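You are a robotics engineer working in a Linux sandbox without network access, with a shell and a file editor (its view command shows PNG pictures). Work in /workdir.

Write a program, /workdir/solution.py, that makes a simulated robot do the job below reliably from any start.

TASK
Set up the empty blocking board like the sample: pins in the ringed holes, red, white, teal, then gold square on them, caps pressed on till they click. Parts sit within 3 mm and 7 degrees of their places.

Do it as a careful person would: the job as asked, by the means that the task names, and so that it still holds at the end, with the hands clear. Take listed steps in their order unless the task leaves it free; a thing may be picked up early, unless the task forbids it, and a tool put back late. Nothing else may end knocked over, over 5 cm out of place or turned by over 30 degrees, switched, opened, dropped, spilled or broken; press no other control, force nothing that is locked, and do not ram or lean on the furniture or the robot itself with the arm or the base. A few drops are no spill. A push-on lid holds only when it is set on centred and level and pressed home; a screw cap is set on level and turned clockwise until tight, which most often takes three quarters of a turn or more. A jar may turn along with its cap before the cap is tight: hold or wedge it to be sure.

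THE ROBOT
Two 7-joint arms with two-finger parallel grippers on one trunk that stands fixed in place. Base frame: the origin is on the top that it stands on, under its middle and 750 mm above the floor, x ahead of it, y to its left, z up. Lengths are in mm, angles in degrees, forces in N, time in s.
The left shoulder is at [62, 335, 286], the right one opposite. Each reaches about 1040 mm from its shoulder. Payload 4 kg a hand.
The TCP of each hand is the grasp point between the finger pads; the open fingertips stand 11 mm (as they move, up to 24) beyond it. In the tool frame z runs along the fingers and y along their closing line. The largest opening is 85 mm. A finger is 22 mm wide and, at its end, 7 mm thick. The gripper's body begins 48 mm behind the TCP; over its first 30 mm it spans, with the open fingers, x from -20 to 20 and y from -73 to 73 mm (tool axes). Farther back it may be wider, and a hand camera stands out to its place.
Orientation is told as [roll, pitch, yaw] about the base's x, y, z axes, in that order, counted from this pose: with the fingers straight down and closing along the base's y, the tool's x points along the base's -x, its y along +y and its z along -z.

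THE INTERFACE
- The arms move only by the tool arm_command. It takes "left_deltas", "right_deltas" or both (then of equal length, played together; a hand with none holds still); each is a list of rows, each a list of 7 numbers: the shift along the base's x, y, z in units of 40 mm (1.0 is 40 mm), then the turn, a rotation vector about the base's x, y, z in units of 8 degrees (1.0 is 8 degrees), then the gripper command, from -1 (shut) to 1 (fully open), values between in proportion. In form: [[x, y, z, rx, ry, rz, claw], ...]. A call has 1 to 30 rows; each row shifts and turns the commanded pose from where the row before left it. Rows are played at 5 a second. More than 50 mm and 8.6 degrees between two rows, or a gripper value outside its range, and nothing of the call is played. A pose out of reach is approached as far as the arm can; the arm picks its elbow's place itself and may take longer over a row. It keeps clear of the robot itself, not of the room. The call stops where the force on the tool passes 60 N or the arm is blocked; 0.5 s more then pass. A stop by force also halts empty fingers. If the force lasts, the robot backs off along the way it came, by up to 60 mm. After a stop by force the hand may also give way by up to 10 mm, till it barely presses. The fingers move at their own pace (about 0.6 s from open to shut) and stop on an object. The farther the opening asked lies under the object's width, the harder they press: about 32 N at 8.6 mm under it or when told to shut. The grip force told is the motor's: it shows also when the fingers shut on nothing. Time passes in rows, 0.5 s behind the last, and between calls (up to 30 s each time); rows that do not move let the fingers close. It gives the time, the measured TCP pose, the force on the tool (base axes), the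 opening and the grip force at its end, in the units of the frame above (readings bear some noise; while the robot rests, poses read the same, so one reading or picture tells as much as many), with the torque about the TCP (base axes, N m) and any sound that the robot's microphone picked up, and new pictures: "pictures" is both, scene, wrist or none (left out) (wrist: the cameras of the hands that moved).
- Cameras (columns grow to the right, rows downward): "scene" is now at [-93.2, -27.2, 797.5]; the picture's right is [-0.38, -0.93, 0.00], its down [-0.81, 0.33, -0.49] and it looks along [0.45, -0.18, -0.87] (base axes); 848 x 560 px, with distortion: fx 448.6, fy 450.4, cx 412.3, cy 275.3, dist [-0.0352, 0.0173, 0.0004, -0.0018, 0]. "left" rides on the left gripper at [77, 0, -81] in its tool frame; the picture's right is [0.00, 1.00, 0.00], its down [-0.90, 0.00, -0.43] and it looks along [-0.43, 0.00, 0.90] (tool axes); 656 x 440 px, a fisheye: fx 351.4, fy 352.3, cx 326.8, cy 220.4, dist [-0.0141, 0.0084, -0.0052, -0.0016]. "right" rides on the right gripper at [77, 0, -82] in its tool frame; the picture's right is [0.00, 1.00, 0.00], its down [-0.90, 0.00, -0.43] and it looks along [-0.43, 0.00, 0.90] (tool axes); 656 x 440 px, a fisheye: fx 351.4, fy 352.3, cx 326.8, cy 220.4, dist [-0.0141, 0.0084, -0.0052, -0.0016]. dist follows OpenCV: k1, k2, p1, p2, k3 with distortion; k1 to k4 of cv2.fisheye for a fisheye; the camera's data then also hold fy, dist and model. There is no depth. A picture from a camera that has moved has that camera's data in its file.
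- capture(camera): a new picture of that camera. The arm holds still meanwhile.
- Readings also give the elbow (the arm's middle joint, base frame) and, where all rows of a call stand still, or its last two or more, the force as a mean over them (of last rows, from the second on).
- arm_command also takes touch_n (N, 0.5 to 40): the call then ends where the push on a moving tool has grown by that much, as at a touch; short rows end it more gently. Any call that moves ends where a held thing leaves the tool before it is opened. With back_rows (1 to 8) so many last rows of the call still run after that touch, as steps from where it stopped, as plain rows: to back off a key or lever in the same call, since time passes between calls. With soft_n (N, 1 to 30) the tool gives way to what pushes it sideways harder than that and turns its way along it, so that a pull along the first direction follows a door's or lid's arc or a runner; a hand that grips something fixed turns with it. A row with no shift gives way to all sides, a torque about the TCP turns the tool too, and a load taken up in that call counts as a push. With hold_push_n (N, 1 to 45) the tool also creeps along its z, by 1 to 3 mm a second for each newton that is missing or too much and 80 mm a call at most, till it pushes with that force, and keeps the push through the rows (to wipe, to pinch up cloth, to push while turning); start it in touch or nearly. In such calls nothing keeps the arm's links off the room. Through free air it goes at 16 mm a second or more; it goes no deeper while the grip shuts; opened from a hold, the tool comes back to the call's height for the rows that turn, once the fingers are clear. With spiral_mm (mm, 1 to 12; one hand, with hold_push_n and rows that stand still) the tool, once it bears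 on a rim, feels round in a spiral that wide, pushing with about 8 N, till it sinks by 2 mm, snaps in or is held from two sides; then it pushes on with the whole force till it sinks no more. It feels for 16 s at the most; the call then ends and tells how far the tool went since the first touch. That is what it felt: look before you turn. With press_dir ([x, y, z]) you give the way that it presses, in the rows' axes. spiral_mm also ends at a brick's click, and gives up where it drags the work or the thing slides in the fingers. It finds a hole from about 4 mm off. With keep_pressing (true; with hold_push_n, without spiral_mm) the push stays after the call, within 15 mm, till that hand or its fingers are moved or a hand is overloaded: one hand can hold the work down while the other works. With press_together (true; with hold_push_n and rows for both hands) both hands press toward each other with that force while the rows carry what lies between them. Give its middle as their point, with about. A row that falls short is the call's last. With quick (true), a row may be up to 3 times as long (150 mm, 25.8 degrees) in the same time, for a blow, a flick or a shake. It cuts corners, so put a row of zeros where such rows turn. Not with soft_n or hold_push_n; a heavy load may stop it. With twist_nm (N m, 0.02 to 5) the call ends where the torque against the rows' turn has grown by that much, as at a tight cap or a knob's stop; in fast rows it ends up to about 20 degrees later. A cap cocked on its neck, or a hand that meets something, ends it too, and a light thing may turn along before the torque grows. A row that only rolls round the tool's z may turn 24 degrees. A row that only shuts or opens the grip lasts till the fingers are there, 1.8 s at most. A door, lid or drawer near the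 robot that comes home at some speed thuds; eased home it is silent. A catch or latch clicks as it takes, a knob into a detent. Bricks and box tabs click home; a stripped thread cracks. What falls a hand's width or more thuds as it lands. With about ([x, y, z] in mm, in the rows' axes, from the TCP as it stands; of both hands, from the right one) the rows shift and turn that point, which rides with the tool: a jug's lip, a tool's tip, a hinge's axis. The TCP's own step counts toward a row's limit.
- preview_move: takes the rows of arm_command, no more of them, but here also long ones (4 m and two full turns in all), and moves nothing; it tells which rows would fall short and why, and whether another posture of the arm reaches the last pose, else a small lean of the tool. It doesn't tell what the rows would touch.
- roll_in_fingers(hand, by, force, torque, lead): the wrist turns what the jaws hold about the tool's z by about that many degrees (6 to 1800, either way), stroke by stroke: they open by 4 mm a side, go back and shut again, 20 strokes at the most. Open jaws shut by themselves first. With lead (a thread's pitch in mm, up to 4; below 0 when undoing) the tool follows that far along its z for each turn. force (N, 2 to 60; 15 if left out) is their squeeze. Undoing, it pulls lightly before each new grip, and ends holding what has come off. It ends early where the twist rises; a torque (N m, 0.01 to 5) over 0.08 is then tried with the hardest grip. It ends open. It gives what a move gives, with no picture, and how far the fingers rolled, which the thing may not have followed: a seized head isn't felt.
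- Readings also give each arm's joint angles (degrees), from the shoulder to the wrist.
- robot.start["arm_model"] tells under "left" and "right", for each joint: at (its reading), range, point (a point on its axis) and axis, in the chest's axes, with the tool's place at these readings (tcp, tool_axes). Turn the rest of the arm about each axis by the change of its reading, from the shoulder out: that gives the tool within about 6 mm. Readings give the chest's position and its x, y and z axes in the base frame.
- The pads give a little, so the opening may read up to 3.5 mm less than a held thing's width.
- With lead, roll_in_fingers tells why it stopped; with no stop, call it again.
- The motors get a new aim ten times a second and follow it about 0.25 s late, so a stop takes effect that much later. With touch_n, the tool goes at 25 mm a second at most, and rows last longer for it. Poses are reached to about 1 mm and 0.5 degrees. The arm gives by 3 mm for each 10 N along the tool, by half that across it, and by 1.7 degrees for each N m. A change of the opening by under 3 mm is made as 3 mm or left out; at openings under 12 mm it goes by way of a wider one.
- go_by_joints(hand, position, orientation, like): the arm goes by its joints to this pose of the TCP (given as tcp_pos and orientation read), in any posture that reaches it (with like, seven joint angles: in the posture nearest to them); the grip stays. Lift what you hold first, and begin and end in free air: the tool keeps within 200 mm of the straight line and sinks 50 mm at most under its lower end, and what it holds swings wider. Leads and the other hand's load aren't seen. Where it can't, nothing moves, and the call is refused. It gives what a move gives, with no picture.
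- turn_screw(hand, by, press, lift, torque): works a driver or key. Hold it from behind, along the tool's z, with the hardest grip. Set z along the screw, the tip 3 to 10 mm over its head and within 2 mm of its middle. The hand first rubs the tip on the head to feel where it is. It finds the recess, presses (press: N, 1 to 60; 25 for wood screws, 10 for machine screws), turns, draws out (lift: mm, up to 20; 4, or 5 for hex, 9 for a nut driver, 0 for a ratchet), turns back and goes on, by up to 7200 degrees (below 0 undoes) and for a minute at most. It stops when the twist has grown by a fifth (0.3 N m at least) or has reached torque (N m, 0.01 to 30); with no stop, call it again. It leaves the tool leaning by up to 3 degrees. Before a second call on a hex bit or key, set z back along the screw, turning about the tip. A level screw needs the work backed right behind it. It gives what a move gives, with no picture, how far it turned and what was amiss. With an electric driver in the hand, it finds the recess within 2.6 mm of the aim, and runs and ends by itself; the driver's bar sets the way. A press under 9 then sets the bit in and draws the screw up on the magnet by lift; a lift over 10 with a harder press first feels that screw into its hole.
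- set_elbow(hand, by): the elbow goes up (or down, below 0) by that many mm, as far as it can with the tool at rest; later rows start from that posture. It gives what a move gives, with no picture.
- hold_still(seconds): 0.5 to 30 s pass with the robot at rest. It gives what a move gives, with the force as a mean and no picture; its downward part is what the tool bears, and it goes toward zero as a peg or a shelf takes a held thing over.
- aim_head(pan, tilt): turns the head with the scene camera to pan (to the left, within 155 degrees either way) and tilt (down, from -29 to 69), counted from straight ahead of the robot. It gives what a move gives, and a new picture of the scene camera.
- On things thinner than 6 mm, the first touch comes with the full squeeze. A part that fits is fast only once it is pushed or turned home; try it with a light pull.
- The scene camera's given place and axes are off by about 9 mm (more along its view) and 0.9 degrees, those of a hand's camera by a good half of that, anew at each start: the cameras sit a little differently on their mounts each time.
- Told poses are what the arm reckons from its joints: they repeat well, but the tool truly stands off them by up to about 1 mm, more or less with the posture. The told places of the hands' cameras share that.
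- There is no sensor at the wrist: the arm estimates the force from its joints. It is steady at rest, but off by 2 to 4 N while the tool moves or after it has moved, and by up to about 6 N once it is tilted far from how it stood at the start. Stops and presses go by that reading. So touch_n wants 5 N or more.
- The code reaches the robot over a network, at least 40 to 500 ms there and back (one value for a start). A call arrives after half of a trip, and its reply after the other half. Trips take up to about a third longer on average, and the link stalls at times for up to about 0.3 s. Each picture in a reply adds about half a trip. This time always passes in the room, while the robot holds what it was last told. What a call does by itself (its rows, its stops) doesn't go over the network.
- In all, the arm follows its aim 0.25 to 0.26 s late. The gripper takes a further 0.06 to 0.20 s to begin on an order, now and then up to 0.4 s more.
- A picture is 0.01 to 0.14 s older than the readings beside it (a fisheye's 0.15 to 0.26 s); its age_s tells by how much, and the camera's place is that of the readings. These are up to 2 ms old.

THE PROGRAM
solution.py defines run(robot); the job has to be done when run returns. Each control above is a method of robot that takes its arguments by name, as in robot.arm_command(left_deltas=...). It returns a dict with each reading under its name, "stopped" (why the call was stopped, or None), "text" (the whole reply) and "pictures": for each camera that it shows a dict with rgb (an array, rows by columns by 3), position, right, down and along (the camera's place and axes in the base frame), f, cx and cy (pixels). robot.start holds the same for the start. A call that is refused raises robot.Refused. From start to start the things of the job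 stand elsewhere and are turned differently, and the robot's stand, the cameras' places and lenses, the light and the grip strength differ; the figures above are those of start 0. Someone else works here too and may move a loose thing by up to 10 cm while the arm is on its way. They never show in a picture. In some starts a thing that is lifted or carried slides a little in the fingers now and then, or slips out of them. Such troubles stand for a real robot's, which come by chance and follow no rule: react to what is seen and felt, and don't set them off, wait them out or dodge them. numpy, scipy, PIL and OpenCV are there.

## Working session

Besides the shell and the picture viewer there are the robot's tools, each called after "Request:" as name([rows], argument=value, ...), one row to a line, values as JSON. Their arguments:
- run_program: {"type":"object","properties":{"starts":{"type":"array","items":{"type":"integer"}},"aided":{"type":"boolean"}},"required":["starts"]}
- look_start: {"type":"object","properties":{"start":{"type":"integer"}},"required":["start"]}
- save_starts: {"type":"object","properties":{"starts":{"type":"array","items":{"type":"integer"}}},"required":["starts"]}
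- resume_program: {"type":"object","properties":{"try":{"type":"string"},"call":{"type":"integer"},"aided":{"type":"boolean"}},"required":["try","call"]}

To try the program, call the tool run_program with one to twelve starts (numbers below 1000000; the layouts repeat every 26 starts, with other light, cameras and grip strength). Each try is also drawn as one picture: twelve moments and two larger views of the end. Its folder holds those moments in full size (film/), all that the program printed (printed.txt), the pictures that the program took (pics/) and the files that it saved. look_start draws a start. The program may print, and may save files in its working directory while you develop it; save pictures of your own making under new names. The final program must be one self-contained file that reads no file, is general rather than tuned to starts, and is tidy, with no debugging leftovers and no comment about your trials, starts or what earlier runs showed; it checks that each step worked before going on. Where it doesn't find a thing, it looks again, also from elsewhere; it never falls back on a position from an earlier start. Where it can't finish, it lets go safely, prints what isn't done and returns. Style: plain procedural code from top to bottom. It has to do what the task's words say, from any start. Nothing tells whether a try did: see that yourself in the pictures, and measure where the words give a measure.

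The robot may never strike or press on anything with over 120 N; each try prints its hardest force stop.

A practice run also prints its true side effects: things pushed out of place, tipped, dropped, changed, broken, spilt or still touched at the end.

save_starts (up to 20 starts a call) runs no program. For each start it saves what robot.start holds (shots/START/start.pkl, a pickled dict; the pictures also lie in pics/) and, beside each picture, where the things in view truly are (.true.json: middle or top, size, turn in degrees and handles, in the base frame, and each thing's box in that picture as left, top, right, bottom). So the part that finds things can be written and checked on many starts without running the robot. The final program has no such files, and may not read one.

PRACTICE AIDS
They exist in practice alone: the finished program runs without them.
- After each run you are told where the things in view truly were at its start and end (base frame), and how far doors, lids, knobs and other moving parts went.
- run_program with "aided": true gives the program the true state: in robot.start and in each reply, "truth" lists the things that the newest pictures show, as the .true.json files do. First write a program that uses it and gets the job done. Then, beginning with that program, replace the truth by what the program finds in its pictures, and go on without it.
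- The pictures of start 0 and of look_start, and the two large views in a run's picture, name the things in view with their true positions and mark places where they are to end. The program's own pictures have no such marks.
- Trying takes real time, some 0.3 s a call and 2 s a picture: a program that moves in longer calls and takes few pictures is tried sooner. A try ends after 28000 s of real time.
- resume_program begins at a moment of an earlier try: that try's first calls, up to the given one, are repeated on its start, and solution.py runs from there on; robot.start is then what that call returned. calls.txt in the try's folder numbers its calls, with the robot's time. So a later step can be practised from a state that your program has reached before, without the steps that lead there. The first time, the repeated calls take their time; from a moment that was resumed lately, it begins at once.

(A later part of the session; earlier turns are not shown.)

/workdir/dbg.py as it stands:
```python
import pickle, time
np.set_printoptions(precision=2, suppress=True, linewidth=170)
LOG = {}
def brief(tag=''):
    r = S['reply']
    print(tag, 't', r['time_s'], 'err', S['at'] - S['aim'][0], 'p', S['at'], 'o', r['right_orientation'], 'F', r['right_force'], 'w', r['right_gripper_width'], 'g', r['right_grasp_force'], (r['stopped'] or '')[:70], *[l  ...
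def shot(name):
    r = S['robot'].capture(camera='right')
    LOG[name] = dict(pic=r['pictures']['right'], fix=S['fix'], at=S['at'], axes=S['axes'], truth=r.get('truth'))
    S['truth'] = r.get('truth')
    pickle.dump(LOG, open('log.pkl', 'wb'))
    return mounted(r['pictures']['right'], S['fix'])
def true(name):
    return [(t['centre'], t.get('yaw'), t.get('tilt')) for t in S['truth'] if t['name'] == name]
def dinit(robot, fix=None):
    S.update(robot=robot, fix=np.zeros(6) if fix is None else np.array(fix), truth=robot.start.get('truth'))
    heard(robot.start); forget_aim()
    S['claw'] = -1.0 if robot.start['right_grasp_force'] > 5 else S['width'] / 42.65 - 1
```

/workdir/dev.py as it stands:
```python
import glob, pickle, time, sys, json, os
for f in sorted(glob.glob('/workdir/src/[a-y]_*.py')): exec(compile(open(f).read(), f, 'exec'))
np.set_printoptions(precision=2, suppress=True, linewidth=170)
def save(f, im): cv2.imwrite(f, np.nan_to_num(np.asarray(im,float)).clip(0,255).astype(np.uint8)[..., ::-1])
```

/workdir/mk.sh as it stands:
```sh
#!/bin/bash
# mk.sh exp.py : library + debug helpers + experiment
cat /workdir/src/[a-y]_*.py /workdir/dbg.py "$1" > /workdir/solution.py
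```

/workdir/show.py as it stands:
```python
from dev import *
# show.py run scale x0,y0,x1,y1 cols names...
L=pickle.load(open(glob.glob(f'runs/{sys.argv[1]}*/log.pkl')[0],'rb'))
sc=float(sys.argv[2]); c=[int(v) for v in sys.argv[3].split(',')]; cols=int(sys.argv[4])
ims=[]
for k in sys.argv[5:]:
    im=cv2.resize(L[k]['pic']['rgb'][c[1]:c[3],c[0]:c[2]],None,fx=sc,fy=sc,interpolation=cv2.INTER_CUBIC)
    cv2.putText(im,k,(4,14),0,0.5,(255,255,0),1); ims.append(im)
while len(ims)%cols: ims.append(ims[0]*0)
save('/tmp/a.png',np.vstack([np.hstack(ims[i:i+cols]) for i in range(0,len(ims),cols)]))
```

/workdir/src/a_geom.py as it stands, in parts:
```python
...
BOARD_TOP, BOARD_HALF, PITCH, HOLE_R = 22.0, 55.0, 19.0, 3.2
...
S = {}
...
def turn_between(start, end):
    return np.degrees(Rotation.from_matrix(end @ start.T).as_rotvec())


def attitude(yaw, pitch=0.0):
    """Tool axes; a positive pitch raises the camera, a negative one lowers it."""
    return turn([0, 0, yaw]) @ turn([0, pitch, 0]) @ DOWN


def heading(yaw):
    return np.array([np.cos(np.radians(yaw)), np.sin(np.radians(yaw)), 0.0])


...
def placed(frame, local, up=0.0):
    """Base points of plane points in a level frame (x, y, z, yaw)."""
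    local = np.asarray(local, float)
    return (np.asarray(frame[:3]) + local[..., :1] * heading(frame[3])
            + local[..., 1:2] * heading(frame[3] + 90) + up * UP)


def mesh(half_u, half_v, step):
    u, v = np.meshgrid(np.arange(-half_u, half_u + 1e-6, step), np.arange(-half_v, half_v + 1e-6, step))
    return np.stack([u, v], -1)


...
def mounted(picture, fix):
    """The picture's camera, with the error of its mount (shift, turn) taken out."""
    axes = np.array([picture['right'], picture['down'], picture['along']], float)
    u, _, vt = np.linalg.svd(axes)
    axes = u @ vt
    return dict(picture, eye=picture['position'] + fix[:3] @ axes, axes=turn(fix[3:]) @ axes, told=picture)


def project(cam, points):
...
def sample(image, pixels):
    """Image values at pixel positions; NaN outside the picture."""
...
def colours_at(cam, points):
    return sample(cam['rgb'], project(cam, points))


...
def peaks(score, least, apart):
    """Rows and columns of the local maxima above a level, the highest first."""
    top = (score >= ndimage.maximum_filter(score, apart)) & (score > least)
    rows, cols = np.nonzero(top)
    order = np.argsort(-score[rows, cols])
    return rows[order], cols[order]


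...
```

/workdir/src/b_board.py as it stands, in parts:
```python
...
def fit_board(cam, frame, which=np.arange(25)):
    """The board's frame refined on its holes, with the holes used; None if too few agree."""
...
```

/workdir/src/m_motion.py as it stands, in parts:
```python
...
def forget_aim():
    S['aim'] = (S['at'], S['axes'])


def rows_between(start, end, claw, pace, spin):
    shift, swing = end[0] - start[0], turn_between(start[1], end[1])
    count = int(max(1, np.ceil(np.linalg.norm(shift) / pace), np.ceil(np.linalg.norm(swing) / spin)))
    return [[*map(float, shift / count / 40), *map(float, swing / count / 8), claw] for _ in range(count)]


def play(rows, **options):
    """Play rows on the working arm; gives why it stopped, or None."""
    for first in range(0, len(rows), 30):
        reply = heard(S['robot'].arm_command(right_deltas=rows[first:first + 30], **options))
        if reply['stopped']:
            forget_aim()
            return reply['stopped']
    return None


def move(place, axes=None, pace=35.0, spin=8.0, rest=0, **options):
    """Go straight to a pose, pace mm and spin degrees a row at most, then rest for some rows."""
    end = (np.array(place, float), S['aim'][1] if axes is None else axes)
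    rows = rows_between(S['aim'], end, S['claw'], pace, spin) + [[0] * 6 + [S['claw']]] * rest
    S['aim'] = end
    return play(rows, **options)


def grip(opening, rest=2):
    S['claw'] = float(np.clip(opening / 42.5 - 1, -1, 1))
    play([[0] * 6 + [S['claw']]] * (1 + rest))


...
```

View /tmp/a.png

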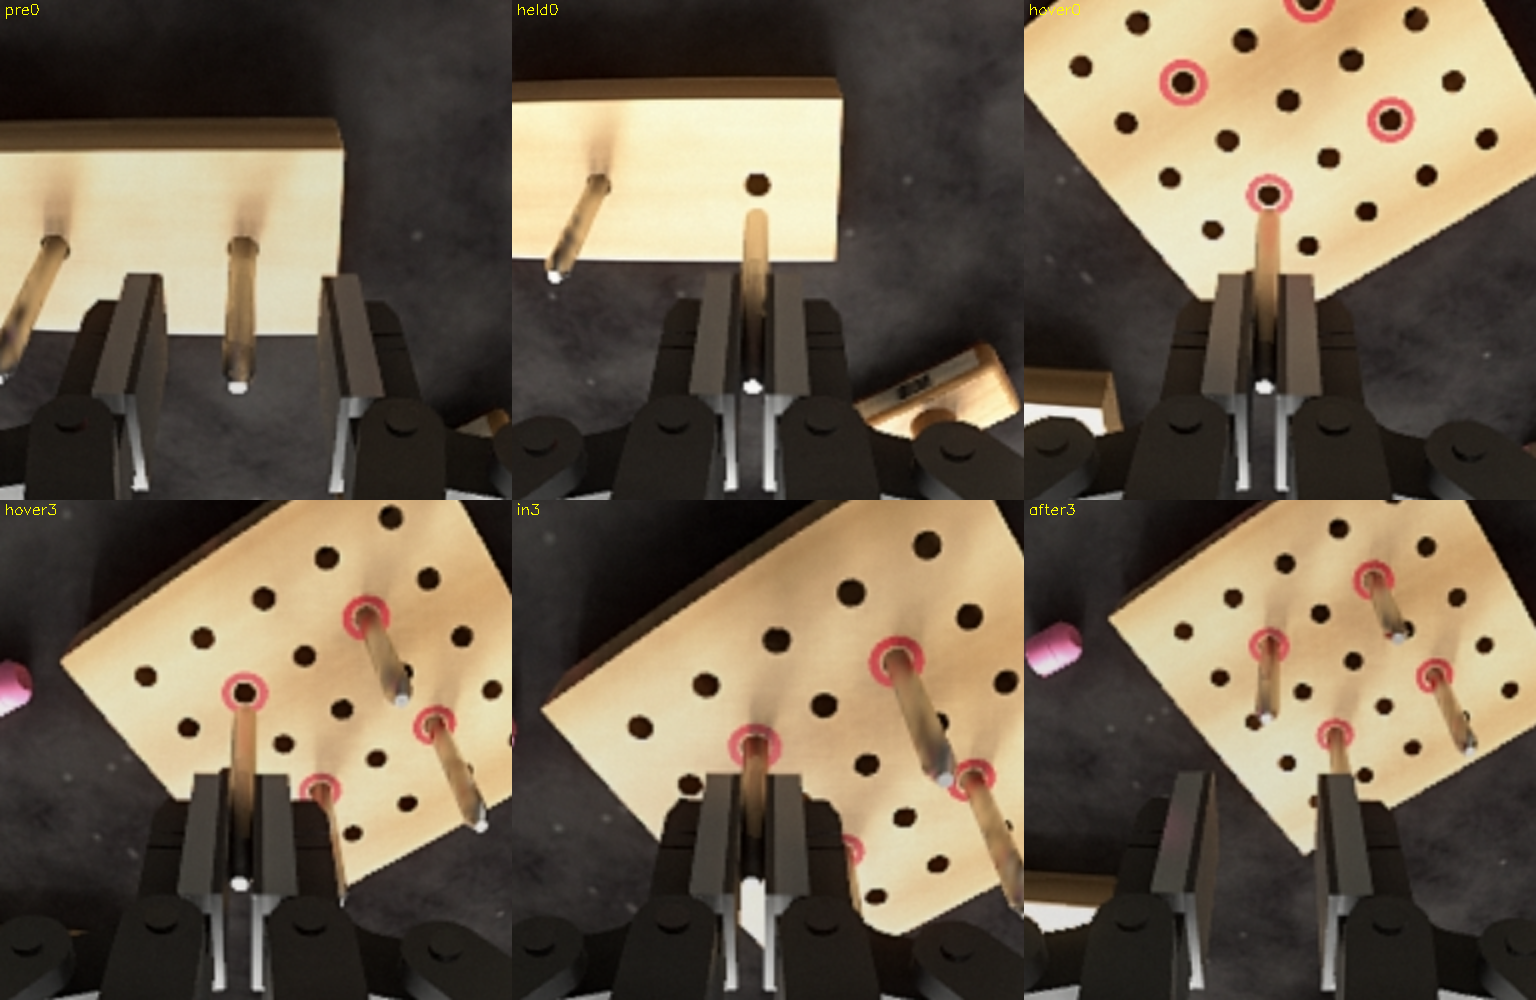

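```bash
cd /workdir; cat > src/d_square.py <<'E'


# ------------------------------------------------------------- the squares

COLOURS = ('red', 'white', 'teal', 'gold')
SQUARE_HALF, SQUARE_THICK, STAND_TOP = 28.0, 6.0, 16.0
STITCH = 5.3    # height of the stitches' pattern over a square's underside


def square_pattern(local):
    """How much of the second yarn (ring and flower) lies at these points, and where the pattern counts."""
    a = np.abs(local)
    ring = np.linalg.norm(np.maximum(a - 10.5, 0), axis=-1) + np.minimum(a.max(-1) - 10.5, 0) - 3.6
    inside = np.minimum(np.abs(ring) - 2.4, np.linalg.norm(local, axis=-1) - 5.6)
    counts = (a.max(-1) < 25.5) & (np.linalg.norm(a - PITCH, axis=-1) > 5.5)
    return np.clip(0.5 - inside / 2.4, 0, 1), counts


def yarn_name(rgb):
    r, g, b = rgb + 1
    if r > 1.55 * g:
        return 'red'
    if min(g, b) > 1.2 * r:
        return 'teal'
    return 'gold' if b < 0.66 * g else 'white'


def square_guesses(cam, near, reach, z):
    """Frames of the squares' patterns at height z within reach of a place."""
    step = 1.4
    spots = placed([near[0], near[1], z, 0], mesh(reach + 30, reach + 30, step))
    rgb = cv2.GaussianBlur(np.nan_to_num(colours_at(cam, spots)), (0, 0), 0.8)
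    power = (rgb ** 2).sum(-1)
    plane = mesh(25 * step, 25 * step, step)
    yaws, scores = np.arange(0, 90, 6.0), []
    for yaw in yaws:
        pattern, counts = square_pattern(plane @ np.array([heading(yaw)[:2], heading(yaw + 90)[:2]]).T)
        mean = (counts / counts.sum()).astype(np.float32)
        wave = (pattern - pattern[counts].mean()) / pattern[counts].std() * mean
        spread = cv2.filter2D(power, -1, mean) - (cv2.filter2D(rgb, -1, mean) ** 2).sum(-1)
        scores.append((cv2.filter2D(rgb, -1, wave.astype(np.float32)) ** 2).sum(-1) / (spread + 300))
    scores = np.array(scores)
    rows, cols = peaks(scores.max(0), 0.25, 35)
    return [np.r_[spots[r, c], yaws[scores[:, r, c].argmax()]] for r, c in zip(rows[:8], cols[:8])]


def pattern_misfit(image, cam, points, pattern):
    """What is left of the picture's colours at the points once the two yarns are fitted, and the main yarn."""
    seen = sample(image, project(cam, points))
    known = np.isfinite(seen).all(-1)
    if known.mean() < 0.6:
        return np.full(seen.size, seen.size ** -0.5), np.zeros(3)
    design = np.c_[np.ones(len(pattern)), pattern]
    yarns = np.linalg.lstsq(design[known], seen[known], rcond=None)[0]
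    rest = np.nan_to_num(seen - design @ yarns)
    return rest.ravel() / np.sqrt((seen[known].var(0).sum() + 30) * known.sum()), yarns[0]


def fit_pattern(cam, points_of, start, steps):
    """Fit a square's pose; points_of(x, local) places its pattern. Gives x, the fit's quality and the colour."""
    local = mesh(25, 25, 1.0).reshape(-1, 2)
    pattern, counts = square_pattern(local)
    local, pattern = local[counts], pattern[counts]
    x = np.array(start, float)
    scale = cam['f'] / np.linalg.norm(points_of(x, local).mean(0) - cam['eye'])
    for blur in (1.8, 0.7):
        image = cv2.GaussianBlur(cam['rgb'].astype(np.float32), (0, 0), blur * scale)
        for _ in range(12):
            def misfit(y):
                return pattern_misfit(image, cam, points_of(y, local), pattern)[0]
            slopes = np.array([misfit(x + d) - misfit(x - d) for d in np.diag(steps)]).T / 2
            change = np.clip(np.linalg.lstsq(slopes, -misfit(x), rcond=1e-4)[0], -5, 5)
            x += change * steps
            if np.abs(change).max() < 0.05:
                break
    rest, yarn = pattern_misfit(image, cam, points_of(x, local), pattern)
    return x, 1 - rest @ rest, yarn_name(yarn)


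def fit_square(cam, frame, free_height=False):
    """A level square's frame (z at its pattern), the fit's quality and its colour."""
    if free_height:
        return fit_pattern(cam, placed, frame, np.array([0.3, 0.3, 0.6, 0.8]))
    x, quality, name = fit_pattern(cam, lambda y, local: placed(np.insert(y, 2, frame[2]), local),
                                   np.delete(frame, 2), np.array([0.3, 0.3, 0.8]))
    return np.insert(x, 2, frame[2]), quality, name
E
cat > t3.py <<'E'
from dev import *
fix=np.array([2.54,-0.44,-10.46,-0.56,0.1,0.43])
L=pickle.load(open('runs/004_start0/log.pkl','rb'));L.update(pickle.load(open('runs/003_start0/log.pkl','rb')))
for k in ['b200','d120','d50','s150','v7','v10','v2']:
    cam=mounted(L[k]['pic'],fix); t=time.time()
    print(k)
    for g in square_guesses(cam,(300,-330),170,21.3):
        a=fit_square(cam,g); b=fit_square(cam,g,True)
        print('  ',a[0],round(a[1],2),a[2],b[0],round(b[1],2))
    print(time.time()-t)
E
python3 t3.py
```

```text
b200
   [ 315.33 -444.41   21.3    50.11] 0.86 teal [ 314.74 -448.73   16.57   50.12] 0.87
   [ 372.49 -375.99   21.3    49.89] 0.84 white [ 372.93 -379.23   16.41   49.82] 0.85
   [ 303.73 -318.77   21.3    50.06] 0.81 gold [ 302.94 -320.97   16.37   50.07] 0.82
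3.9226748943328857
d120
   [ 314.38 -445.89   21.3    50.12] 0.81 teal [ 315.81 -447.26   17.29   50.02] 0.83
   [ 371.36 -377.48   21.3    49.97] 0.8 white [ 373.56 -377.45   17.92   49.85] 0.81
   [ 302.86 -320.4    21.3    50.45] 0.76 gold [ 304.09 -319.     16.93   50.32] 0.78
   [ 245.7  -388.9    21.3    49.86] 0.77 red [ 245.68 -389.06   17.62   49.82] 0.79
3.855781078338623
d50
   [ 314.9  -445.22   21.3    50.14] 0.82 teal [ 315.18 -446.51   19.08   50.11] 0.83
   [ 303.41 -319.61   21.3    50.14] 0.77 gold [ 303.47 -318.64   19.16   50.22] 0.78
   [ 372.36 -376.67   21.3    50.08] 0.7 white [ 373.49 -376.72   19.45   50.09] 0.7
3.706372022628784
s150
   [ 314.03 -445.44   21.3    50.05] 0.83 teal [ 315.74 -447.89   19.39   50.16] 0.84
   [ 245.03 -388.17   21.3    49.99] 0.8 red [ 246.73 -391.21   18.34   50.15] 0.8
   [ 301.76 -319.07   21.3    50.98] 0.5 gold [ 308.29 -324.77   13.37   51.25] 0.51
3.9760687351226807
v7
   [ 373.22 -377.22   21.3    50.28] 0.82 white [ 372.66 -377.96   20.43   50.29] 0.82
   [ 315.07 -446.77   21.3    50.05] 0.82 teal [ 315.35 -446.42   21.6    50.18] 0.82
3.819904088973999
v10
   [ 304.1  -319.52   21.3    50.23] 0.79 gold [ 302.99 -321.34   19.62   50.24] 0.79
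   [ 246.25 -388.84   21.3    49.65] 0.72 red [ 245.46 -390.05   20.52   49.72] 0.72
3.6361770629882812
v2
3.140706777572632
```

```bash
cd /workdir; sed -i 's/0) - 3.6$/0) - 3.3/' src/d_square.py; cat > e2.py <<'E'
def run(robot):
    dinit(robot,[2.54,-0.44,-10.46,-0.56,0.1,0.43])
    board=np.array([412.8,-201.5,22,47.8])
    for k,sq in enumerate([(245,-388),(372,-377),(314,-446),(303,-319)]):
        sq=np.array([*sq,21.3,50.]); A=attitude(140)
        S['claw']=68/42.5-1
        move([*S['at'][:2],120]); move([*sq[:2],120],A); move([*sq[:2],62],A,rest=4)
        cam=shot('sq%d'%k); print(fit_square(cam,sq,True)); sq,q,n=fit_square(cam,sq); print(sq,q,n)
        A=attitude(sq[3]+90)
        move([*sq[:2],37.2],A,pace=8,touch_n=8,rest=1); brief('down'); grip(0); brief('grip')
        move([*sq[:2],60],pace=8); move([*sq[:2],110]); A=attitude(board[3]+90)
        move([*board[:2],110],A); move([*board[:2],98],rest=4); brief('hover')
        cam=shot('hover%d'%k); r=fit_board(cam,board); 
        if r: board=r[0]; print(board,len(r[1]))
        h=np.r_[S['at'][:2],S['at'][2]-37.2+21.3,board[3]]
        f=fit_square(cam,h); print(f,fit_square(cam,h,True),true('granny square'))
        p=S['at']+np.r_[board[:2]-f[0][:2],0]
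        for z in (93,89,84,75,65,55,48,40):
            p[2]=z; st=move(p,pace=2.5,touch_n=6); brief('z%d'%z)
            if st: break
        shot('in%d'%k); print(true('granny square'))
        grip(66); move([*S['at'][:2],110],pace=15); shot('after%d'%k); print(true('granny square'),true('blocking board'))
        if k==1: break
E
./mk.sh e2.py
```

```text
(no output)
```

Request:
resume_program(try="runs/005_start0", call=95, aided=true)

```text
start 0: the program ran to its end; ended at 184 s after 46 calls; force stops 0; side effects: none; picture: runs/006_start0/film.png
truly, at the start (base frame, mm): blocking board middle [412.0, -201.0, 11.0], turned -132.0 degrees; blocking pin middle [465.0, -52.0, 36.0], turned 13.0 degrees; blocking pin middle [509.0, -42.0, 36.0], turned 13.0 degrees; blocking pin middle [553.0, -31.0, 36.0], turned 13.0 degrees; blocking pin middle [596.0, -21.0, 36.0], turned 13.0 degrees; granny square middle [245.0, -388.0, 19.0], turned 50.0 degrees; granny square middle [372.0, -377.0, 19.0], turned 50.0 degrees; granny square middle [314.0, -446.0, 19.0], turned 50.0 degrees; granny square middle [303.0, -319.0, 19.0], turned 50.0 degrees; pin cap middle [510.0, -177.0, 7.0], turned -140.0 degrees; pin cap middle [272.0, -143.0, 7.0], turned -117.0 degrees; pin cap middle [255.0, -189.0, 7.0], turned 52.0 degrees; pin cap middle [501.0, -289.0, 7.0], turned 95.0 degrees; pin rack middle [531.0, -36.0, 10.0], turned 13.0 degrees; drying stand middle [308.0, -383.0, 8.0], turned 50.0 degrees; rubber stamp middle [382.0, 28.0, 39.0], turned 45.0 degrees
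truly, at the end (base frame, mm): blocking board middle [412.0, -201.0, 11.0], turned -132.0 degrees; blocking pin middle [411.0, -175.0, 38.0], turned 13.0 degrees; blocking pin middle [385.0, -203.0, 38.0], turned 13.0 degrees; blocking pin middle [413.0, -228.0, 38.0], turned 13.0 degrees; blocking pin middle [439.0, -200.0, 38.0], turned 13.0 degrees; granny square middle [245.0, -388.0, 19.0], turned 50.0 degrees; granny square middle [372.0, -377.0, 19.0], turned 50.0 degrees; granny square middle [314.0, -446.0, 19.0], turned 50.0 degrees; granny square middle [303.0, -319.0, 19.0], turned 50.0 degrees; pin cap middle [510.0, -177.0, 7.0], turned -140.0 degrees; pin cap middle [272.0, -143.0, 7.0], turned -117.0 degrees; pin cap middle [255.0, -189.0, 7.0], turned 52.0 degrees; pin cap middle [501.0, -289.0, 7.0], turned 95.0 degrees; zero key middle [260.0, -72.0, 25.0], slid to -0.0 (shut 0.0, open 2.0); count key middle [232.0, -100.0, 25.0], slid to -0.0 (shut 0.0, open 2.0); pin rack middle [530.0, -37.0, 10.0], turned 13.0 degrees
truly, parts that move: press ram slides from 0 (shut) to 24 (open) mm: -0 at the start, -0 to -0 on the way, -0 at the end; zero key slides from 0 (shut) to 2 (open) mm: -0 at the start, -0 to -0 on the way, -0 at the end; kitchen scale tare button slides from 0 (shut) to 2 (open) mm: -0 at the start, -0 to -0 on the way, -0 at the end; count key slides from 0 (shut) to 2 (open) mm: -0 at the start, -0 to -0 on the way, -0 at the end; press lever turns from 0 (shut) to 65 (open) degrees: -0 at the start, -0 to -0 on the way, -0 at the end

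z40 t 149.5 err [-0.25  1.12 71.2 ] p [ 412.2 -199.9  111.2] o [0.3, 0.1, 137.8] F [-2.0, 0.6, 0.4] w 0.0 g 25.8 
[([245.0, -388.0, 19.0], 50.0, 0), ([372.0, -377.0, 19.0], 50.0, 0), ([314.0, -446.0, 19.0], 50.0, 0), ([303.0, -319.0, 19.0], 50.0, 0)]
[([245.0, -388.0, 19.0], 50.0, 0), ([372.0, -377.0, 19.0], 50.0, 0), ([314.0, -446.0, 19.0], 50.0, 0), ([303.0, -319.0, 19.0], 50.0, 0)] [([412.0, -201.0, 11.0], -132.0, 0)]
(array([ 372.44, -377.65,   21.01,   49.72]), np.float64(0.7989806555314536), 'white')
[ 372.53 -377.74   21.3    49.76] 0.7990350232357741 white
down t 160.9 err [ 0.07  1.24 71.4 ] p [ 372.6 -376.5  108.6] o [0.2, 0.0, 140.1] F [-2.0, 0.8, -0.1] w 69.4 g 0.3 
grip t 162.8 err [ 0.17  1.04 71.4 ] p [ 372.7 -376.7  108.6] o [0.2, 0.0, 139.6] F [-2.1, 0.9, 0.2] w 0.0 g 25.6 
hover t 168.5 err [ 0.26  1.38 71.4 ] p [ 412.9 -200.2  169.4] o [0.3, -0.1, 137.9] F [-1.7, 0.7, 1.0] w 0.0 g 25.5 
[ 412.61 -201.61   22.19   47.82] 20
(array([ 413.18, -200.66,  153.5 ,   46.52]), np.float64(0.0463000742007047), 'white') (array([ 410.52, -197.5 ,  146.1 ,   46.61]), np.float64(0.0540142540400973), 'white') [([245.0, -388.0, 19.0], 50.0, 0), ([372.0, -377.0, 19.0], 50.0, 0), ([314.0, -446.0, 19.0], 50.0, 0), ([303.0, -319.0, 19.0], 50.0, 0)]
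z93 t 170.4 err [-0.23  1.25 70.8 ] p [ 412.1 -199.9  163.8] o [0.4, -0.1, 138.0] F [-0.5, 1.1, 0.8] w 0.0 g 25.2 
z89 t 171.5 err [ 0.07  1.15 71.  ] p [ 412.4 -200.   160. ] o [0.4, -0.1, 138.0] F [-1.4, 1.8, 2.0] w 0.0 g 25.6 
z84 t 172.5 err [ 0.27  0.95 71.2 ] p [ 412.6 -200.2  155.2] o [0.4, -0.1, 138.0] F [-1.1, 1.6, 1.7] w 0.0 g 25.8 
z75 t 173.9 err [ 0.37  1.15 71.7 ] p [ 412.7 -200.   146.7] o [0.4, -0.2, 138.0] F [-1.5, -0.1, 1.7] w 0.0 g 25.4 
z65 t 175.4 err [ 0.07  0.85 71.5 ] p [ 412.4 -200.3  136.5] o [0.4, -0.1, 137.9] F [-1.5, 0.6, 0.7] w 0.0 g 25.9 
z55 t 176.8 err [ 0.37  0.95 70.9 ] p [ 412.7 -200.2  125.9] o [0.4, -0.1, 138.0] F [-1.0, 1.4, 0.4] w 0.0 g 25.8 
z48 t 178.1 err [-0.33  0.85 71.6 ] p [ 412.  -200.3  119.6] o [0.4, -0.1, 138.0] F [-1.6, 0.9, 1.7] w 0.0 g 26.7 
z40 t 179.6 err [ 0.47  0.45 71.4 ] p [ 412.8 -200.7  111.4] o [0.3, -0.1, 138.0] F [-0.5, 1.4, 0.3] w 0.0 g 25.7 
[([245.0, -388.0, 19.0], 50.0, 0), ([372.0, -377.0, 19.0], 50.0, 0), ([314.0, -446.0, 19.0], 50.0, 0), ([303.0, -319.0, 19.0], 50.0, 0)]
[([245.0, -388.0, 19.0], 50.0, 0), ([372.0, -377.0, 19.0], 50.0, 0), ([314.0, -446.0, 19.0], 50.0, 0), ([303.0, -319.0, 19.0], 50.0, 0)] [([412.0, -201.0, 11.0], -132.0, 0)]
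```

```bash
cd /workdir; head -17 $(ls -d runs/* | tail -1)/printed.txt | cut -c1-260
```

```text
(array([ 245.77, -388.75,   20.86,   49.92]), np.float64(0.793589501023668), 'red')
[ 245.9  -388.87   21.3    49.84] 0.7932439252619133 red
down t 129.7 err [-0.2   0.87 71.  ] p [ 245.7 -388.   108.2] o [0.2, -0.1, 140.0] F [-1.2, 0.4, 0.5] w 68.3 g 0.0 
grip t 131.7 err [-0.3   1.07 70.9 ] p [ 245.6 -387.8  108.1] o [0.2, -0.1, 140.0] F [-1.2, 0.4, 0.5] w 0.0 g 25.9 
hover t 138.5 err [-0.2  1.6 71.4] p [ 412.6 -199.9  169.4] o [0.2, 0.1, 137.8] F [-0.8, 0.8, 0.8] w 0.0 g 25.3 
[ 412.64 -201.58   21.95   47.79] 19
(array([ 412.79, -200.46,  153.5 ,   46.26]), np.float64(0.04799543277223395), 'white') (array([ 410.46, -197.51,  146.69,   46.28]), np.float64(0.05392924920022668), 'white') [([245.0, -388.0, 19.0], 50.0, 0), ([372.0, -377.0, 19.0], 50.0, 0), ([314.0, -446.0
z93 t 140.4 err [ 0.05  1.22 70.6 ] p [ 412.5 -199.8  163.6] o [0.2, 0.1, 137.8] F [-1.6, 1.5, 1.1] w 0.0 g 26.0 
z89 t 141.4 err [-0.65  1.72 71.1 ] p [ 411.8 -199.3  160.1] o [0.3, 0.1, 137.8] F [-1.4, 0.5, 1.2] w 0.0 g 25.9 
z84 t 142.5 err [-0.25  1.42 71.3 ] p [ 412.2 -199.6  155.3] o [0.2, 0.1, 137.8] F [-1.7, 0.8, 1.3] w 0.0 g 25.5 
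z75 t 143.9 err [-0.05  1.42 70.9 ] p [ 412.4 -199.6  145.9] o [0.3, 0.1, 137.8] F [-1.6, 0.8, 0.5] w 0.0 g 25.7 
z65 t 145.4 err [ 0.15  0.72 71.5 ] p [ 412.6 -200.3  136.5] o [0.3, 0.1, 137.8] F [-1.7, 0.8, 0.7] w 0.0 g 26.1 
z55 t 146.8 err [ 0.05  0.72 71.2 ] p [ 412.5 -200.3  126.2] o [0.3, 0.1, 137.8] F [-0.5, 1.4, 1.0] w 0.0 g 25.7 
z48 t 148.1 err [-0.55  1.12 71.2 ] p [ 411.9 -199.9  119.2] o [0.2, 0.1, 137.8] F [-0.8, 2.3, -0.1] w 0.0 g 25.5 
z40 t 149.5 err [-0.25  1.12 71.2 ] p [ 412.2 -199.9  111.2] o [0.3, 0.1, 137.8] F [-2.0, 0.6, 0.4] w 0.0 g 25.8 
[([245.0, -388.0, 19.0], 50.0, 0), ([372.0, -377.0, 19.0], 50.0, 0), ([314.0, -446.0, 19.0], 50.0, 0), ([303.0, -319.0, 19.0], 50.0, 0)]
[([245.0, -388.0, 19.0], 50.0, 0), ([372.0, -377.0, 19.0], 50.0, 0), ([314.0, -446.0, 19.0], 50.0, 0), ([303.0, -319.0, 19.0], 50.0, 0)] [([412.0, -201.0, 11.0], -132.0, 0)]
```

```bash
cd /workdir; tail -8 runs/005_start0/calls.txt; echo; sed -n '90,104p' runs/006_start0/calls.txt;  python3 -c "
import pickle
L=pickle.load(open('runs/006_start0/log.pkl','rb'))
print({k:v['at'] for k,v in L.items()})
L=pickle.load(open('runs/005_start0/log.pkl','rb'))
print(L['after3']['at'])"
```

```text
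88 115.2 s arm_command
89 116.5 s arm_command
90 117.9 s arm_command
91 118.1 s capture
92 119.6 s arm_command
93 120.7 s arm_command
94 120.9 s capture
95 121.8 s arm_command

90 117.9 s arm_command
91 118.1 s capture
92 119.6 s arm_command
93 120.7 s arm_command
94 120.9 s capture
95 121.8 s arm_command
96 123.3 s arm_command
97 126.8 s arm_command
98 128.1 s arm_command
99 128.2 s capture
100 129.7 s arm_command
101 131.7 s arm_command
102 133.0 s arm_command
103 134.1 s arm_command
104 136.8 s arm_command
{'sq0': array([ 244.8, -387.5,  115.5]), 'hover0': array([ 412.6, -199.9,  169.4]), 'in0': array([ 412.2, -199.9,  111.2]), 'after0': array([ 412.4, -199. ,  182.2]), 'sq1': array([ 372.3, -376. ,  133.4]), 'hover1': array([ 412.9, -200.2,  169.4]), 'in1': array([ 412.8, -200.7,  111.4]), 'after1': array([ 412.6, -200.1,  181.3])}
[ 437.9 -200.1  133. ]
```

```bash
cd /workdir; python3 - <<'E'
import re
s=open('src/m_motion.py').read()
s=s.replace("""            return reply['stopped']
    return None
""","""            return reply['stopped']
    if np.linalg.norm(S['at'] - S['aim'][0]) > 4 or np.linalg.norm(turn_between(S['axes'], S['aim'][1])) > 2.5:
        forget_aim()
        return 'fell short'
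    return None
""")
s+='''

def tip_reach(opening):
    """How far the fingertips stand beyond the TCP."""
    return 11.0 + np.sqrt(57.5 ** 2 - (opening / 2 - 5.7) ** 2) - 44.0


def grasp_place(spot, axes, opening, floor, depth):
    """The TCP's place with the lowest fingertip edge at the height floor and the pads' middle over spot,
    the middle being taken depth above that edge."""
    corner = axes @ [-11.0 * np.sign(axes[2, 0]), 0, tip_reach(opening)]
    tilt = np.arcsin(min(abs(axes[2, 0]), 1.0))
    toward = axes[:, 0] * [1, 1, 0] / np.cos(tilt) * np.sign(axes[2, 0])
    far = min(depth / max(np.tan(tilt), 1e-6), 22 * np.cos(tilt)) - depth * np.tan(tilt)
    if tilt < 1e-3:
        return np.r_[spot[:2], floor + tip_reach(opening)]
    return np.r_[spot[:2], floor] - toward * far / 2 - corner
'''
open('src/m_motion.py','w').write(s)
E
cat > e2.py <<'E'
def run(robot):
    dinit(robot,[2.54,-0.44,-10.46,-0.56,0.1,0.43])
    board=np.array([412.8,-201.5,22,47.8])
    r=robot.preview_move(right_deltas=rows_between(S['aim'],(np.array([245,-388,37.]),attitude(140)),1,100,30)); print({k:v for k,v in r.items()})
    for k,(sq,yaw,pitch,off) in enumerate([((245,-388),0,30,0),((372,-377),90,0,0),((314,-446),0,15,1.0),((303,-319),0,30,-1.8)]):
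        sq=np.array([*sq,21.3,50.]); A=attitude(sq[3]+yaw,pitch)
        S['claw']=68/42.5-1
        g=grasp_place(sq,A,56,17,3)
        move([*g[:2],120],A); move(g+[0,0,25],A,rest=3)
        cam=shot('sq%d'%k); sq,q,n=fit_square(cam,sq); print(sq,q,n)
        A=attitude(sq[3]+yaw,pitch); g=grasp_place(sq,A,56,17,3)
        move(g,A,pace=8,touch_n=8,rest=1); brief('down'); grip(0,1); brief('grip'); rel=(sq[:3]-S['at'])@A
        move(g+[0,0,70],pace=15); A=attitude(board[3]+90,pitch)
        p=np.r_[board[:2],70+7+5.3]-A@rel
        move(p+[0,0,12],A); move(p,rest=3); brief('hover')
        cam=shot('hover%d'%k); r=fit_board(cam,board); 
        if r: board=r[0]; print(board,len(r[1]))
        h=np.r_[S['at']+A@rel,board[3]]
        f=fit_square(cam,h); print(h,f[:2],fit_square(cam,h,True)[0])
        p=S['at']+np.r_[board[:2]-f[0][:2],0]+off*heading(board[3]+90); z0=p[2]-77
        for z in (72,66,60,19+6*k):
            p[2]=z0+z; st=move(p,pace=2.5 if z>55 else 5,touch_n=6); print(round(S['at'][2]-z0,1),end=' '); brief('z%d'%z)
            if st: break
        shot('in%d'%k)
        grip(66,0); move([*S['at'][:2],110],pace=20); shot('after%d'%k); print(true('granny square'),true('blocking board'))
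E
./mk.sh e2.py
```

```text
(no output)
```

Request:
resume_program(try="runs/005_start0", call=95, aided=true)

```text
start 0: the program ran to its end; ended at 214 s after 69 calls; force stops 0; side effects: none; picture: runs/007_start0/film.png
truly, at the start (base frame, mm): blocking board middle [412.0, -201.0, 11.0], turned -132.0 degrees; blocking pin middle [465.0, -52.0, 36.0], turned 13.0 degrees; blocking pin middle [509.0, -42.0, 36.0], turned 13.0 degrees; blocking pin middle [553.0, -31.0, 36.0], turned 13.0 degrees; blocking pin middle [596.0, -21.0, 36.0], turned 13.0 degrees; granny square middle [245.0, -388.0, 19.0], turned 50.0 degrees; granny square middle [372.0, -377.0, 19.0], turned 50.0 degrees; granny square middle [314.0, -446.0, 19.0], turned 50.0 degrees; granny square middle [303.0, -319.0, 19.0], turned 50.0 degrees; pin cap middle [510.0, -177.0, 7.0], turned -140.0 degrees; pin cap middle [272.0, -143.0, 7.0], turned -117.0 degrees; pin cap middle [255.0, -189.0, 7.0], turned 52.0 degrees; pin cap middle [501.0, -289.0, 7.0], turned 95.0 degrees; pin rack middle [531.0, -36.0, 10.0], turned 13.0 degrees; drying stand middle [308.0, -383.0, 8.0], turned 50.0 degrees; rubber stamp middle [382.0, 28.0, 39.0], turned 45.0 degrees
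truly, at the end (base frame, mm): blocking board middle [412.0, -201.0, 11.0], turned -132.0 degrees; blocking pin middle [411.0, -175.0, 38.0], turned 14.0 degrees; blocking pin middle [386.0, -203.0, 38.0], turned 14.0 degrees; blocking pin middle [414.0, -229.0, 38.0], turned 14.0 degrees; blocking pin middle [439.0, -200.0, 38.0], turned 14.0 degrees; granny square middle [412.0, -201.0, 25.0], turned 138.0 degrees; granny square middle [412.0, -203.0, 31.0], turned 48.0 degrees; granny square middle [412.0, -202.0, 37.0], turned 138.0 degrees; granny square middle [413.0, -203.0, 43.0], turned 139.0 degrees; pin cap middle [510.0, -177.0, 7.0], turned -140.0 degrees; pin cap middle [272.0, -143.0, 7.0], turned -117.0 degrees; pin cap middle [255.0, -189.0, 7.0], turned 52.0 degrees; pin cap middle [501.0, -289.0, 7.0], turned 95.0 degrees; zero key middle [260.0, -72.0, 25.0], slid to -0.0 (shut 0.0, open 2.0); count key middle [232.0, -100.0, 25.0], slid to -0.0 (shut 0.0, open 2.0); pin rack middle [530.0, -37.0, 10.0], turned 13.0 degrees
truly, parts that move: zero key slides from 0 (shut) to 2 (open) mm: -0 at the start, -0 to -0 on the way, -0 at the end; count key slides from 0 (shut) to 2 (open) mm: -0 at the start, -0 to -0 on the way, -0 at the end; press lever turns from 0 (shut) to 65 (open) degrees: -0 at the start, -0 to -0 on the way, -0 at the end
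[ 313.4 -446.9   38.4] o [0.2, 14.9, 50.0] F [-1.3, 0.9, 0.8] w 69.4 g 0.0 
grip t 175.6 err [-0.65 -0.12 -0.57] p [ 313.5 -446.8   38.6] o [0.2, 14.8, 50.0] F [-1.3, 0.9, 1.0] w 56.1 g 31.6 
hover t 181.5 err [-0.46 -0.52 -1.5 ] p [ 412.5 -203.    98.1] o [-0.1, 14.8, 137.7] F [-1.5, 0.5, 0.9] w 56.1 g 31.7 
[ 412.6  -201.52   22.13   47.81] 6
[ 412.22 -202.17   80.8    47.81] (array([ 412.  , -202.22,   80.8 ,   47.92]), np.float64(0.655915180040633)) [ 411.71 -201.92   79.91   47.88]
70.3 z72 t 183.2 err [ 0.04 -0.57 -1.7 ] p [ 412.4 -202.2   91.4] o [-0.1, 14.8, 137.7] F [-2.1, 1.1, 0.2] w 56.1 g 31.9 
64.6 z66 t 184.4 err [-0.46 -0.07 -1.4 ] p [ 411.9 -201.7   85.7] o [-0.1, 14.8, 137.7] F [-1.9, 0.4, -0.5] w 56.1 g 31.5 
58.1 z60 t 185.7 err [-0.16 -0.57 -1.9 ] p [ 412.2 -202.2   79.2] o [-0.1, 14.8, 137.7] F [-1.0, 0.0, 0.1] w 56.1 g 31.4 
35.4 z31 t 187.7 err [0. 0. 0.] p [ 411.9 -202.    56.5] o [-0.1, 14.7, 137.7] F [-2.6, 1.4, 0.5] w 56.1 g 31.4 stopped in row 6 (right hand): the force on the tool changed by as muc
[([412.0, -201.0, 25.0], 138.0, 0), ([412.0, -202.0, 31.0], 48.0, 0), ([411.0, -201.0, 37.0], 138.0, 0), ([303.0, -319.0, 19.0], 50.0, 0)] [([412.0, -201.0, 11.0], -132.0, 0)]
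[ 303.5  -319.97   21.3    49.72] 0.7627767940295402 gold
down t 197.5 err [-0.43 -0.01 -0.72] p [ 304.5 -318.3   39.1] o [0.0, 30.4, 49.8] F [-0.7, 0.8, -1.3] w 68.7 g 0.0 
grip t 198.9 err [-0.53  0.09 -0.72] p [ 304.4 -318.2   39.1] o [0.0, 30.4, 49.8] F [-0.7, 0.8, -1.4] w 56.1 g 31.8 
hover t 205.1 err [-0.86 -0.34 -0.4 ] p [ 410.  -200.9   99.7] o [0.0, 30.4, 138.0] F [-0.6, -0.3, -0.9] w 56.1 g 30.6 
[ 411.74 -201.86   81.9    47.81] (array([ 411.72, -202.3 ,   81.9 ,   48.71]), np.float64(0.5671232388065766)) [ 411.67 -202.27   81.74   48.76]
71.4 z72 t 206.9 err [-0.62  0.43 -0.6 ] p [ 411.6 -200.9   94.1] o [0.0, 30.4, 138.0] F [-0.2, 0.0, -1.5] w 56.1 g 31.1 
65.4 z66 t 208.1 err [-0.32 -0.87 -0.6 ] p [ 411.9 -202.2   88.1] o [0.1, 30.4, 138.0] F [-1.4, 0.7, -2.0] w 56.1 g 31.4 
58.7 z60 t 209.3 err [-0.62 -0.07 -1.3 ] p [ 411.6 -201.4   81.4] o [0.0, 30.4, 138.0] F [-1.2, 0.9, -1.9] w 56.1 g 31.6 
40.8 z37 t 211.2 err [0. 0. 0.] p [ 410.9 -201.3   63.5] o [0.2, 30.4, 138.0] F [-0.8, 1.9, 2.1] w 56.1 g 31.5 stopped in row 5 (right hand): the force on the tool changed by as muc
[([412.0, -201.0, 25.0], 138.0, 0), ([412.0, -203.0, 31.0], 48.0, 0), ([412.0, -202.0, 37.0], 138.0, 0), ([413.0, -203.0, 43.0], 139.0, 0)] [([412.0, -201.0, 11.0], -132.0, 0)]
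```

```bash
cd /workdir; head -26 $(ls -d runs/* | tail -1)/printed.txt | cut -c1-600
```

```text
{'stopped': None, 'text': 'right hand would fall short: row 3 (row 3: joint 4 at its end (1 is at the shoulder); short by 61.0 mm and 7.0 degrees; no clear posture reaches the last pose from here; it does with the tool turned by [-11.0, 10.0, 0.0] degrees about the base axes)', 'right hand would fall short': 'row 3 (row 3: joint 4 at its end (1 is at the shoulder); short by 61.0 mm and 7.0 degrees; no clear posture reaches the last pose from here; it does with the tool turned by [-11.0, 10.0, 0.0] degrees about the base axes)', 'truth': [{'name': 'blocking board', 'centre': [412.0, -201.0, 11.
[ 245.53 -388.28   21.3    50.01] 0.7828655738793358 red
down t 128.1 err [-0.45  0.69 -1.12] p [ 246.5 -385.9   38.7] o [0.2, 30.1, 49.7] F [-0.5, 0.8, -0.7] w 68.3 g 0.0 
grip t 129.5 err [-0.45  0.69 -1.12] p [ 246.5 -385.9   38.7] o [0.2, 30.0, 49.7] F [-0.5, 0.8, -0.8] w 56.4 g 31.7 
hover t 135.6 err [-0.36  0.04 -1.1 ] p [ 410.1 -200.4   98.6] o [0.0, 29.7, 137.5] F [0.6, 1.4, -1.2] w 56.1 g 31.4 
[ 412.44 -201.46   81.2    47.8 ] (array([ 412.72, -202.7 ,   81.2 ,   47.49]), np.float64(0.5872907785765273)) [ 412.44 -202.4    79.37   47.41]
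70.8 z72 t 137.4 err [-0.38  0.   -1.2 ] p [ 409.8 -199.2   92.4] o [0.0, 29.8, 137.5] F [0.3, 0.6, -0.8] w 56.1 g 30.7 
65.4 z66 t 138.6 err [-0.08  0.2  -0.6 ] p [ 410.1 -199.    87. ] o [0.0, 29.7, 137.5] F [0.5, 1.5, -1.6] w 56.1 g 31.1 
59.0 z60 t 139.9 err [ 0.02  0.3  -1.  ] p [ 410.2 -198.9   80.6] o [0.0, 29.7, 137.5] F [-0.8, 0.0, 0.3] w 56.1 g 31.4 
23.6 z19 t 142.4 err [0. 0. 0.] p [ 410.2 -198.4   45.2] o [0.0, 29.7, 137.5] F [-1.6, 1.6, 1.2] w 56.1 g 31.6 stopped in row 9 (right hand): the force on the tool changed by as muc
[([412.0, -201.0, 25.0], 137.0, 0), ([372.0, -377.0, 19.0], 50.0, 0), ([314.0, -446.0, 19.0], 50.0, 0), ([303.0, -319.0, 19.0], 50.0, 0)] [([412.0, -201.0, 11.0], -132.0, 0)]
[ 372.95 -377.76   21.3    49.78] 0.7479509415756813 white
down t 151.5 err [-0.55 -0.64  0.9 ] p [ 372.4 -378.4   37.9] o [-0.2, 0.3, 140.1] F [-0.9, 0.6, 0.3] w 68.7 g 0.1 
grip t 152.9 err [-0.15 -0.74  1.  ] p [ 372.8 -378.5   38. ] o [0.1, 0.5, 140.1] F [-0.8, 0.6, 1.1] w 56.1 g 31.3 
hover t 157.8 err [-1.13 -0.87  0.8 ] p [ 411.5 -203.1   99.8] o [-0.2, 0.2, 137.9] F [-1.2, 1.4, 0.2] w 56.1 g 31.9 
[ 412.68 -201.66   21.79   47.83] 8
[ 411.67 -202.37   83.1    47.83] (array([ 410.8 , -202.22,   83.1 ,   47.01]), np.float64(0.4642940539323912)) [ 410.76 -202.2    83.03   46.88]
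72.3 z72 t 159.4 err [-0.59 -0.66  0.3 ] p [ 412.8 -203.2   95.1] o [-0.2, 0.2, 138.0] F [-0.4, 0.8, -0.2] w 56.1 g 31.7 
66.7 z66 t 160.7 err [-0.29 -0.66  0.7 ] p [ 413.1 -203.2   89.5] o [-0.2, 0.2, 137.9] F [-0.7, 0.7, 1.4] w 56.1 g 31.4 
60.5 z60 t 161.9 err [-0.19 -0.16  0.5 ] p [ 413.2 -202.7   83.3] o [-0.2, 0.2, 137.9] F [-1.2, 0.0, 0.8] w 56.1 g 31.4 
27.7 z25 t 164.2 err [0. 0. 0.] p [ 412.9 -203.2   50.5] o [0.2, 0.4, 137.9] F [-1.2, 0.5, 1.7] w 56.1 g 31.8 stopped in row 7 (right hand): the force on the tool changed by as muc
[([412.0, -201.0, 25.0], 138.0, 0), ([412.0, -202.0, 31.0], 48.0, 0), ([314.0, -446.0, 19.0], 50.0, 0), ([303.0, -319.0, 19.0], 50.0, 0)] [([412.0, -201.0, 11.0], -132.0, 0)]
[ 314.32 -446.49   21.3    50.08] 0.7753337110293271 teal
down t 173.8 err [-0.75 -0.22 -0.77] p [ 313.4 -446.9   38.4] o [0.2, 14.9, 50.0] F [-1.3, 0.9, 0.8] w 69.4 g 0.0 
grip t 175.6 err [-0.65 -0.12 -0.57] p [ 313.5 -446.8   38.6] o [0.2, 14.8, 50.0] F [-1.3, 0.9, 1.0] w 56.1 g 31.6 
hover t 181.5 err [-0.46 -0.52 -1.5 ] p [ 412.5 -203.    98.1] o [-0.1, 14.8, 137.7] F [-1.5, 0.5, 0.9] w 56.1 g 31.7 
```

```bash
cd /workdir; python3 show.py 007 1.3 110,0,546,440 3 hover0 hover1 hover3 in0 in1 after3; wc -l runs/007*/calls.txt
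```

```text
164 runs/007_start0/calls.txt
```

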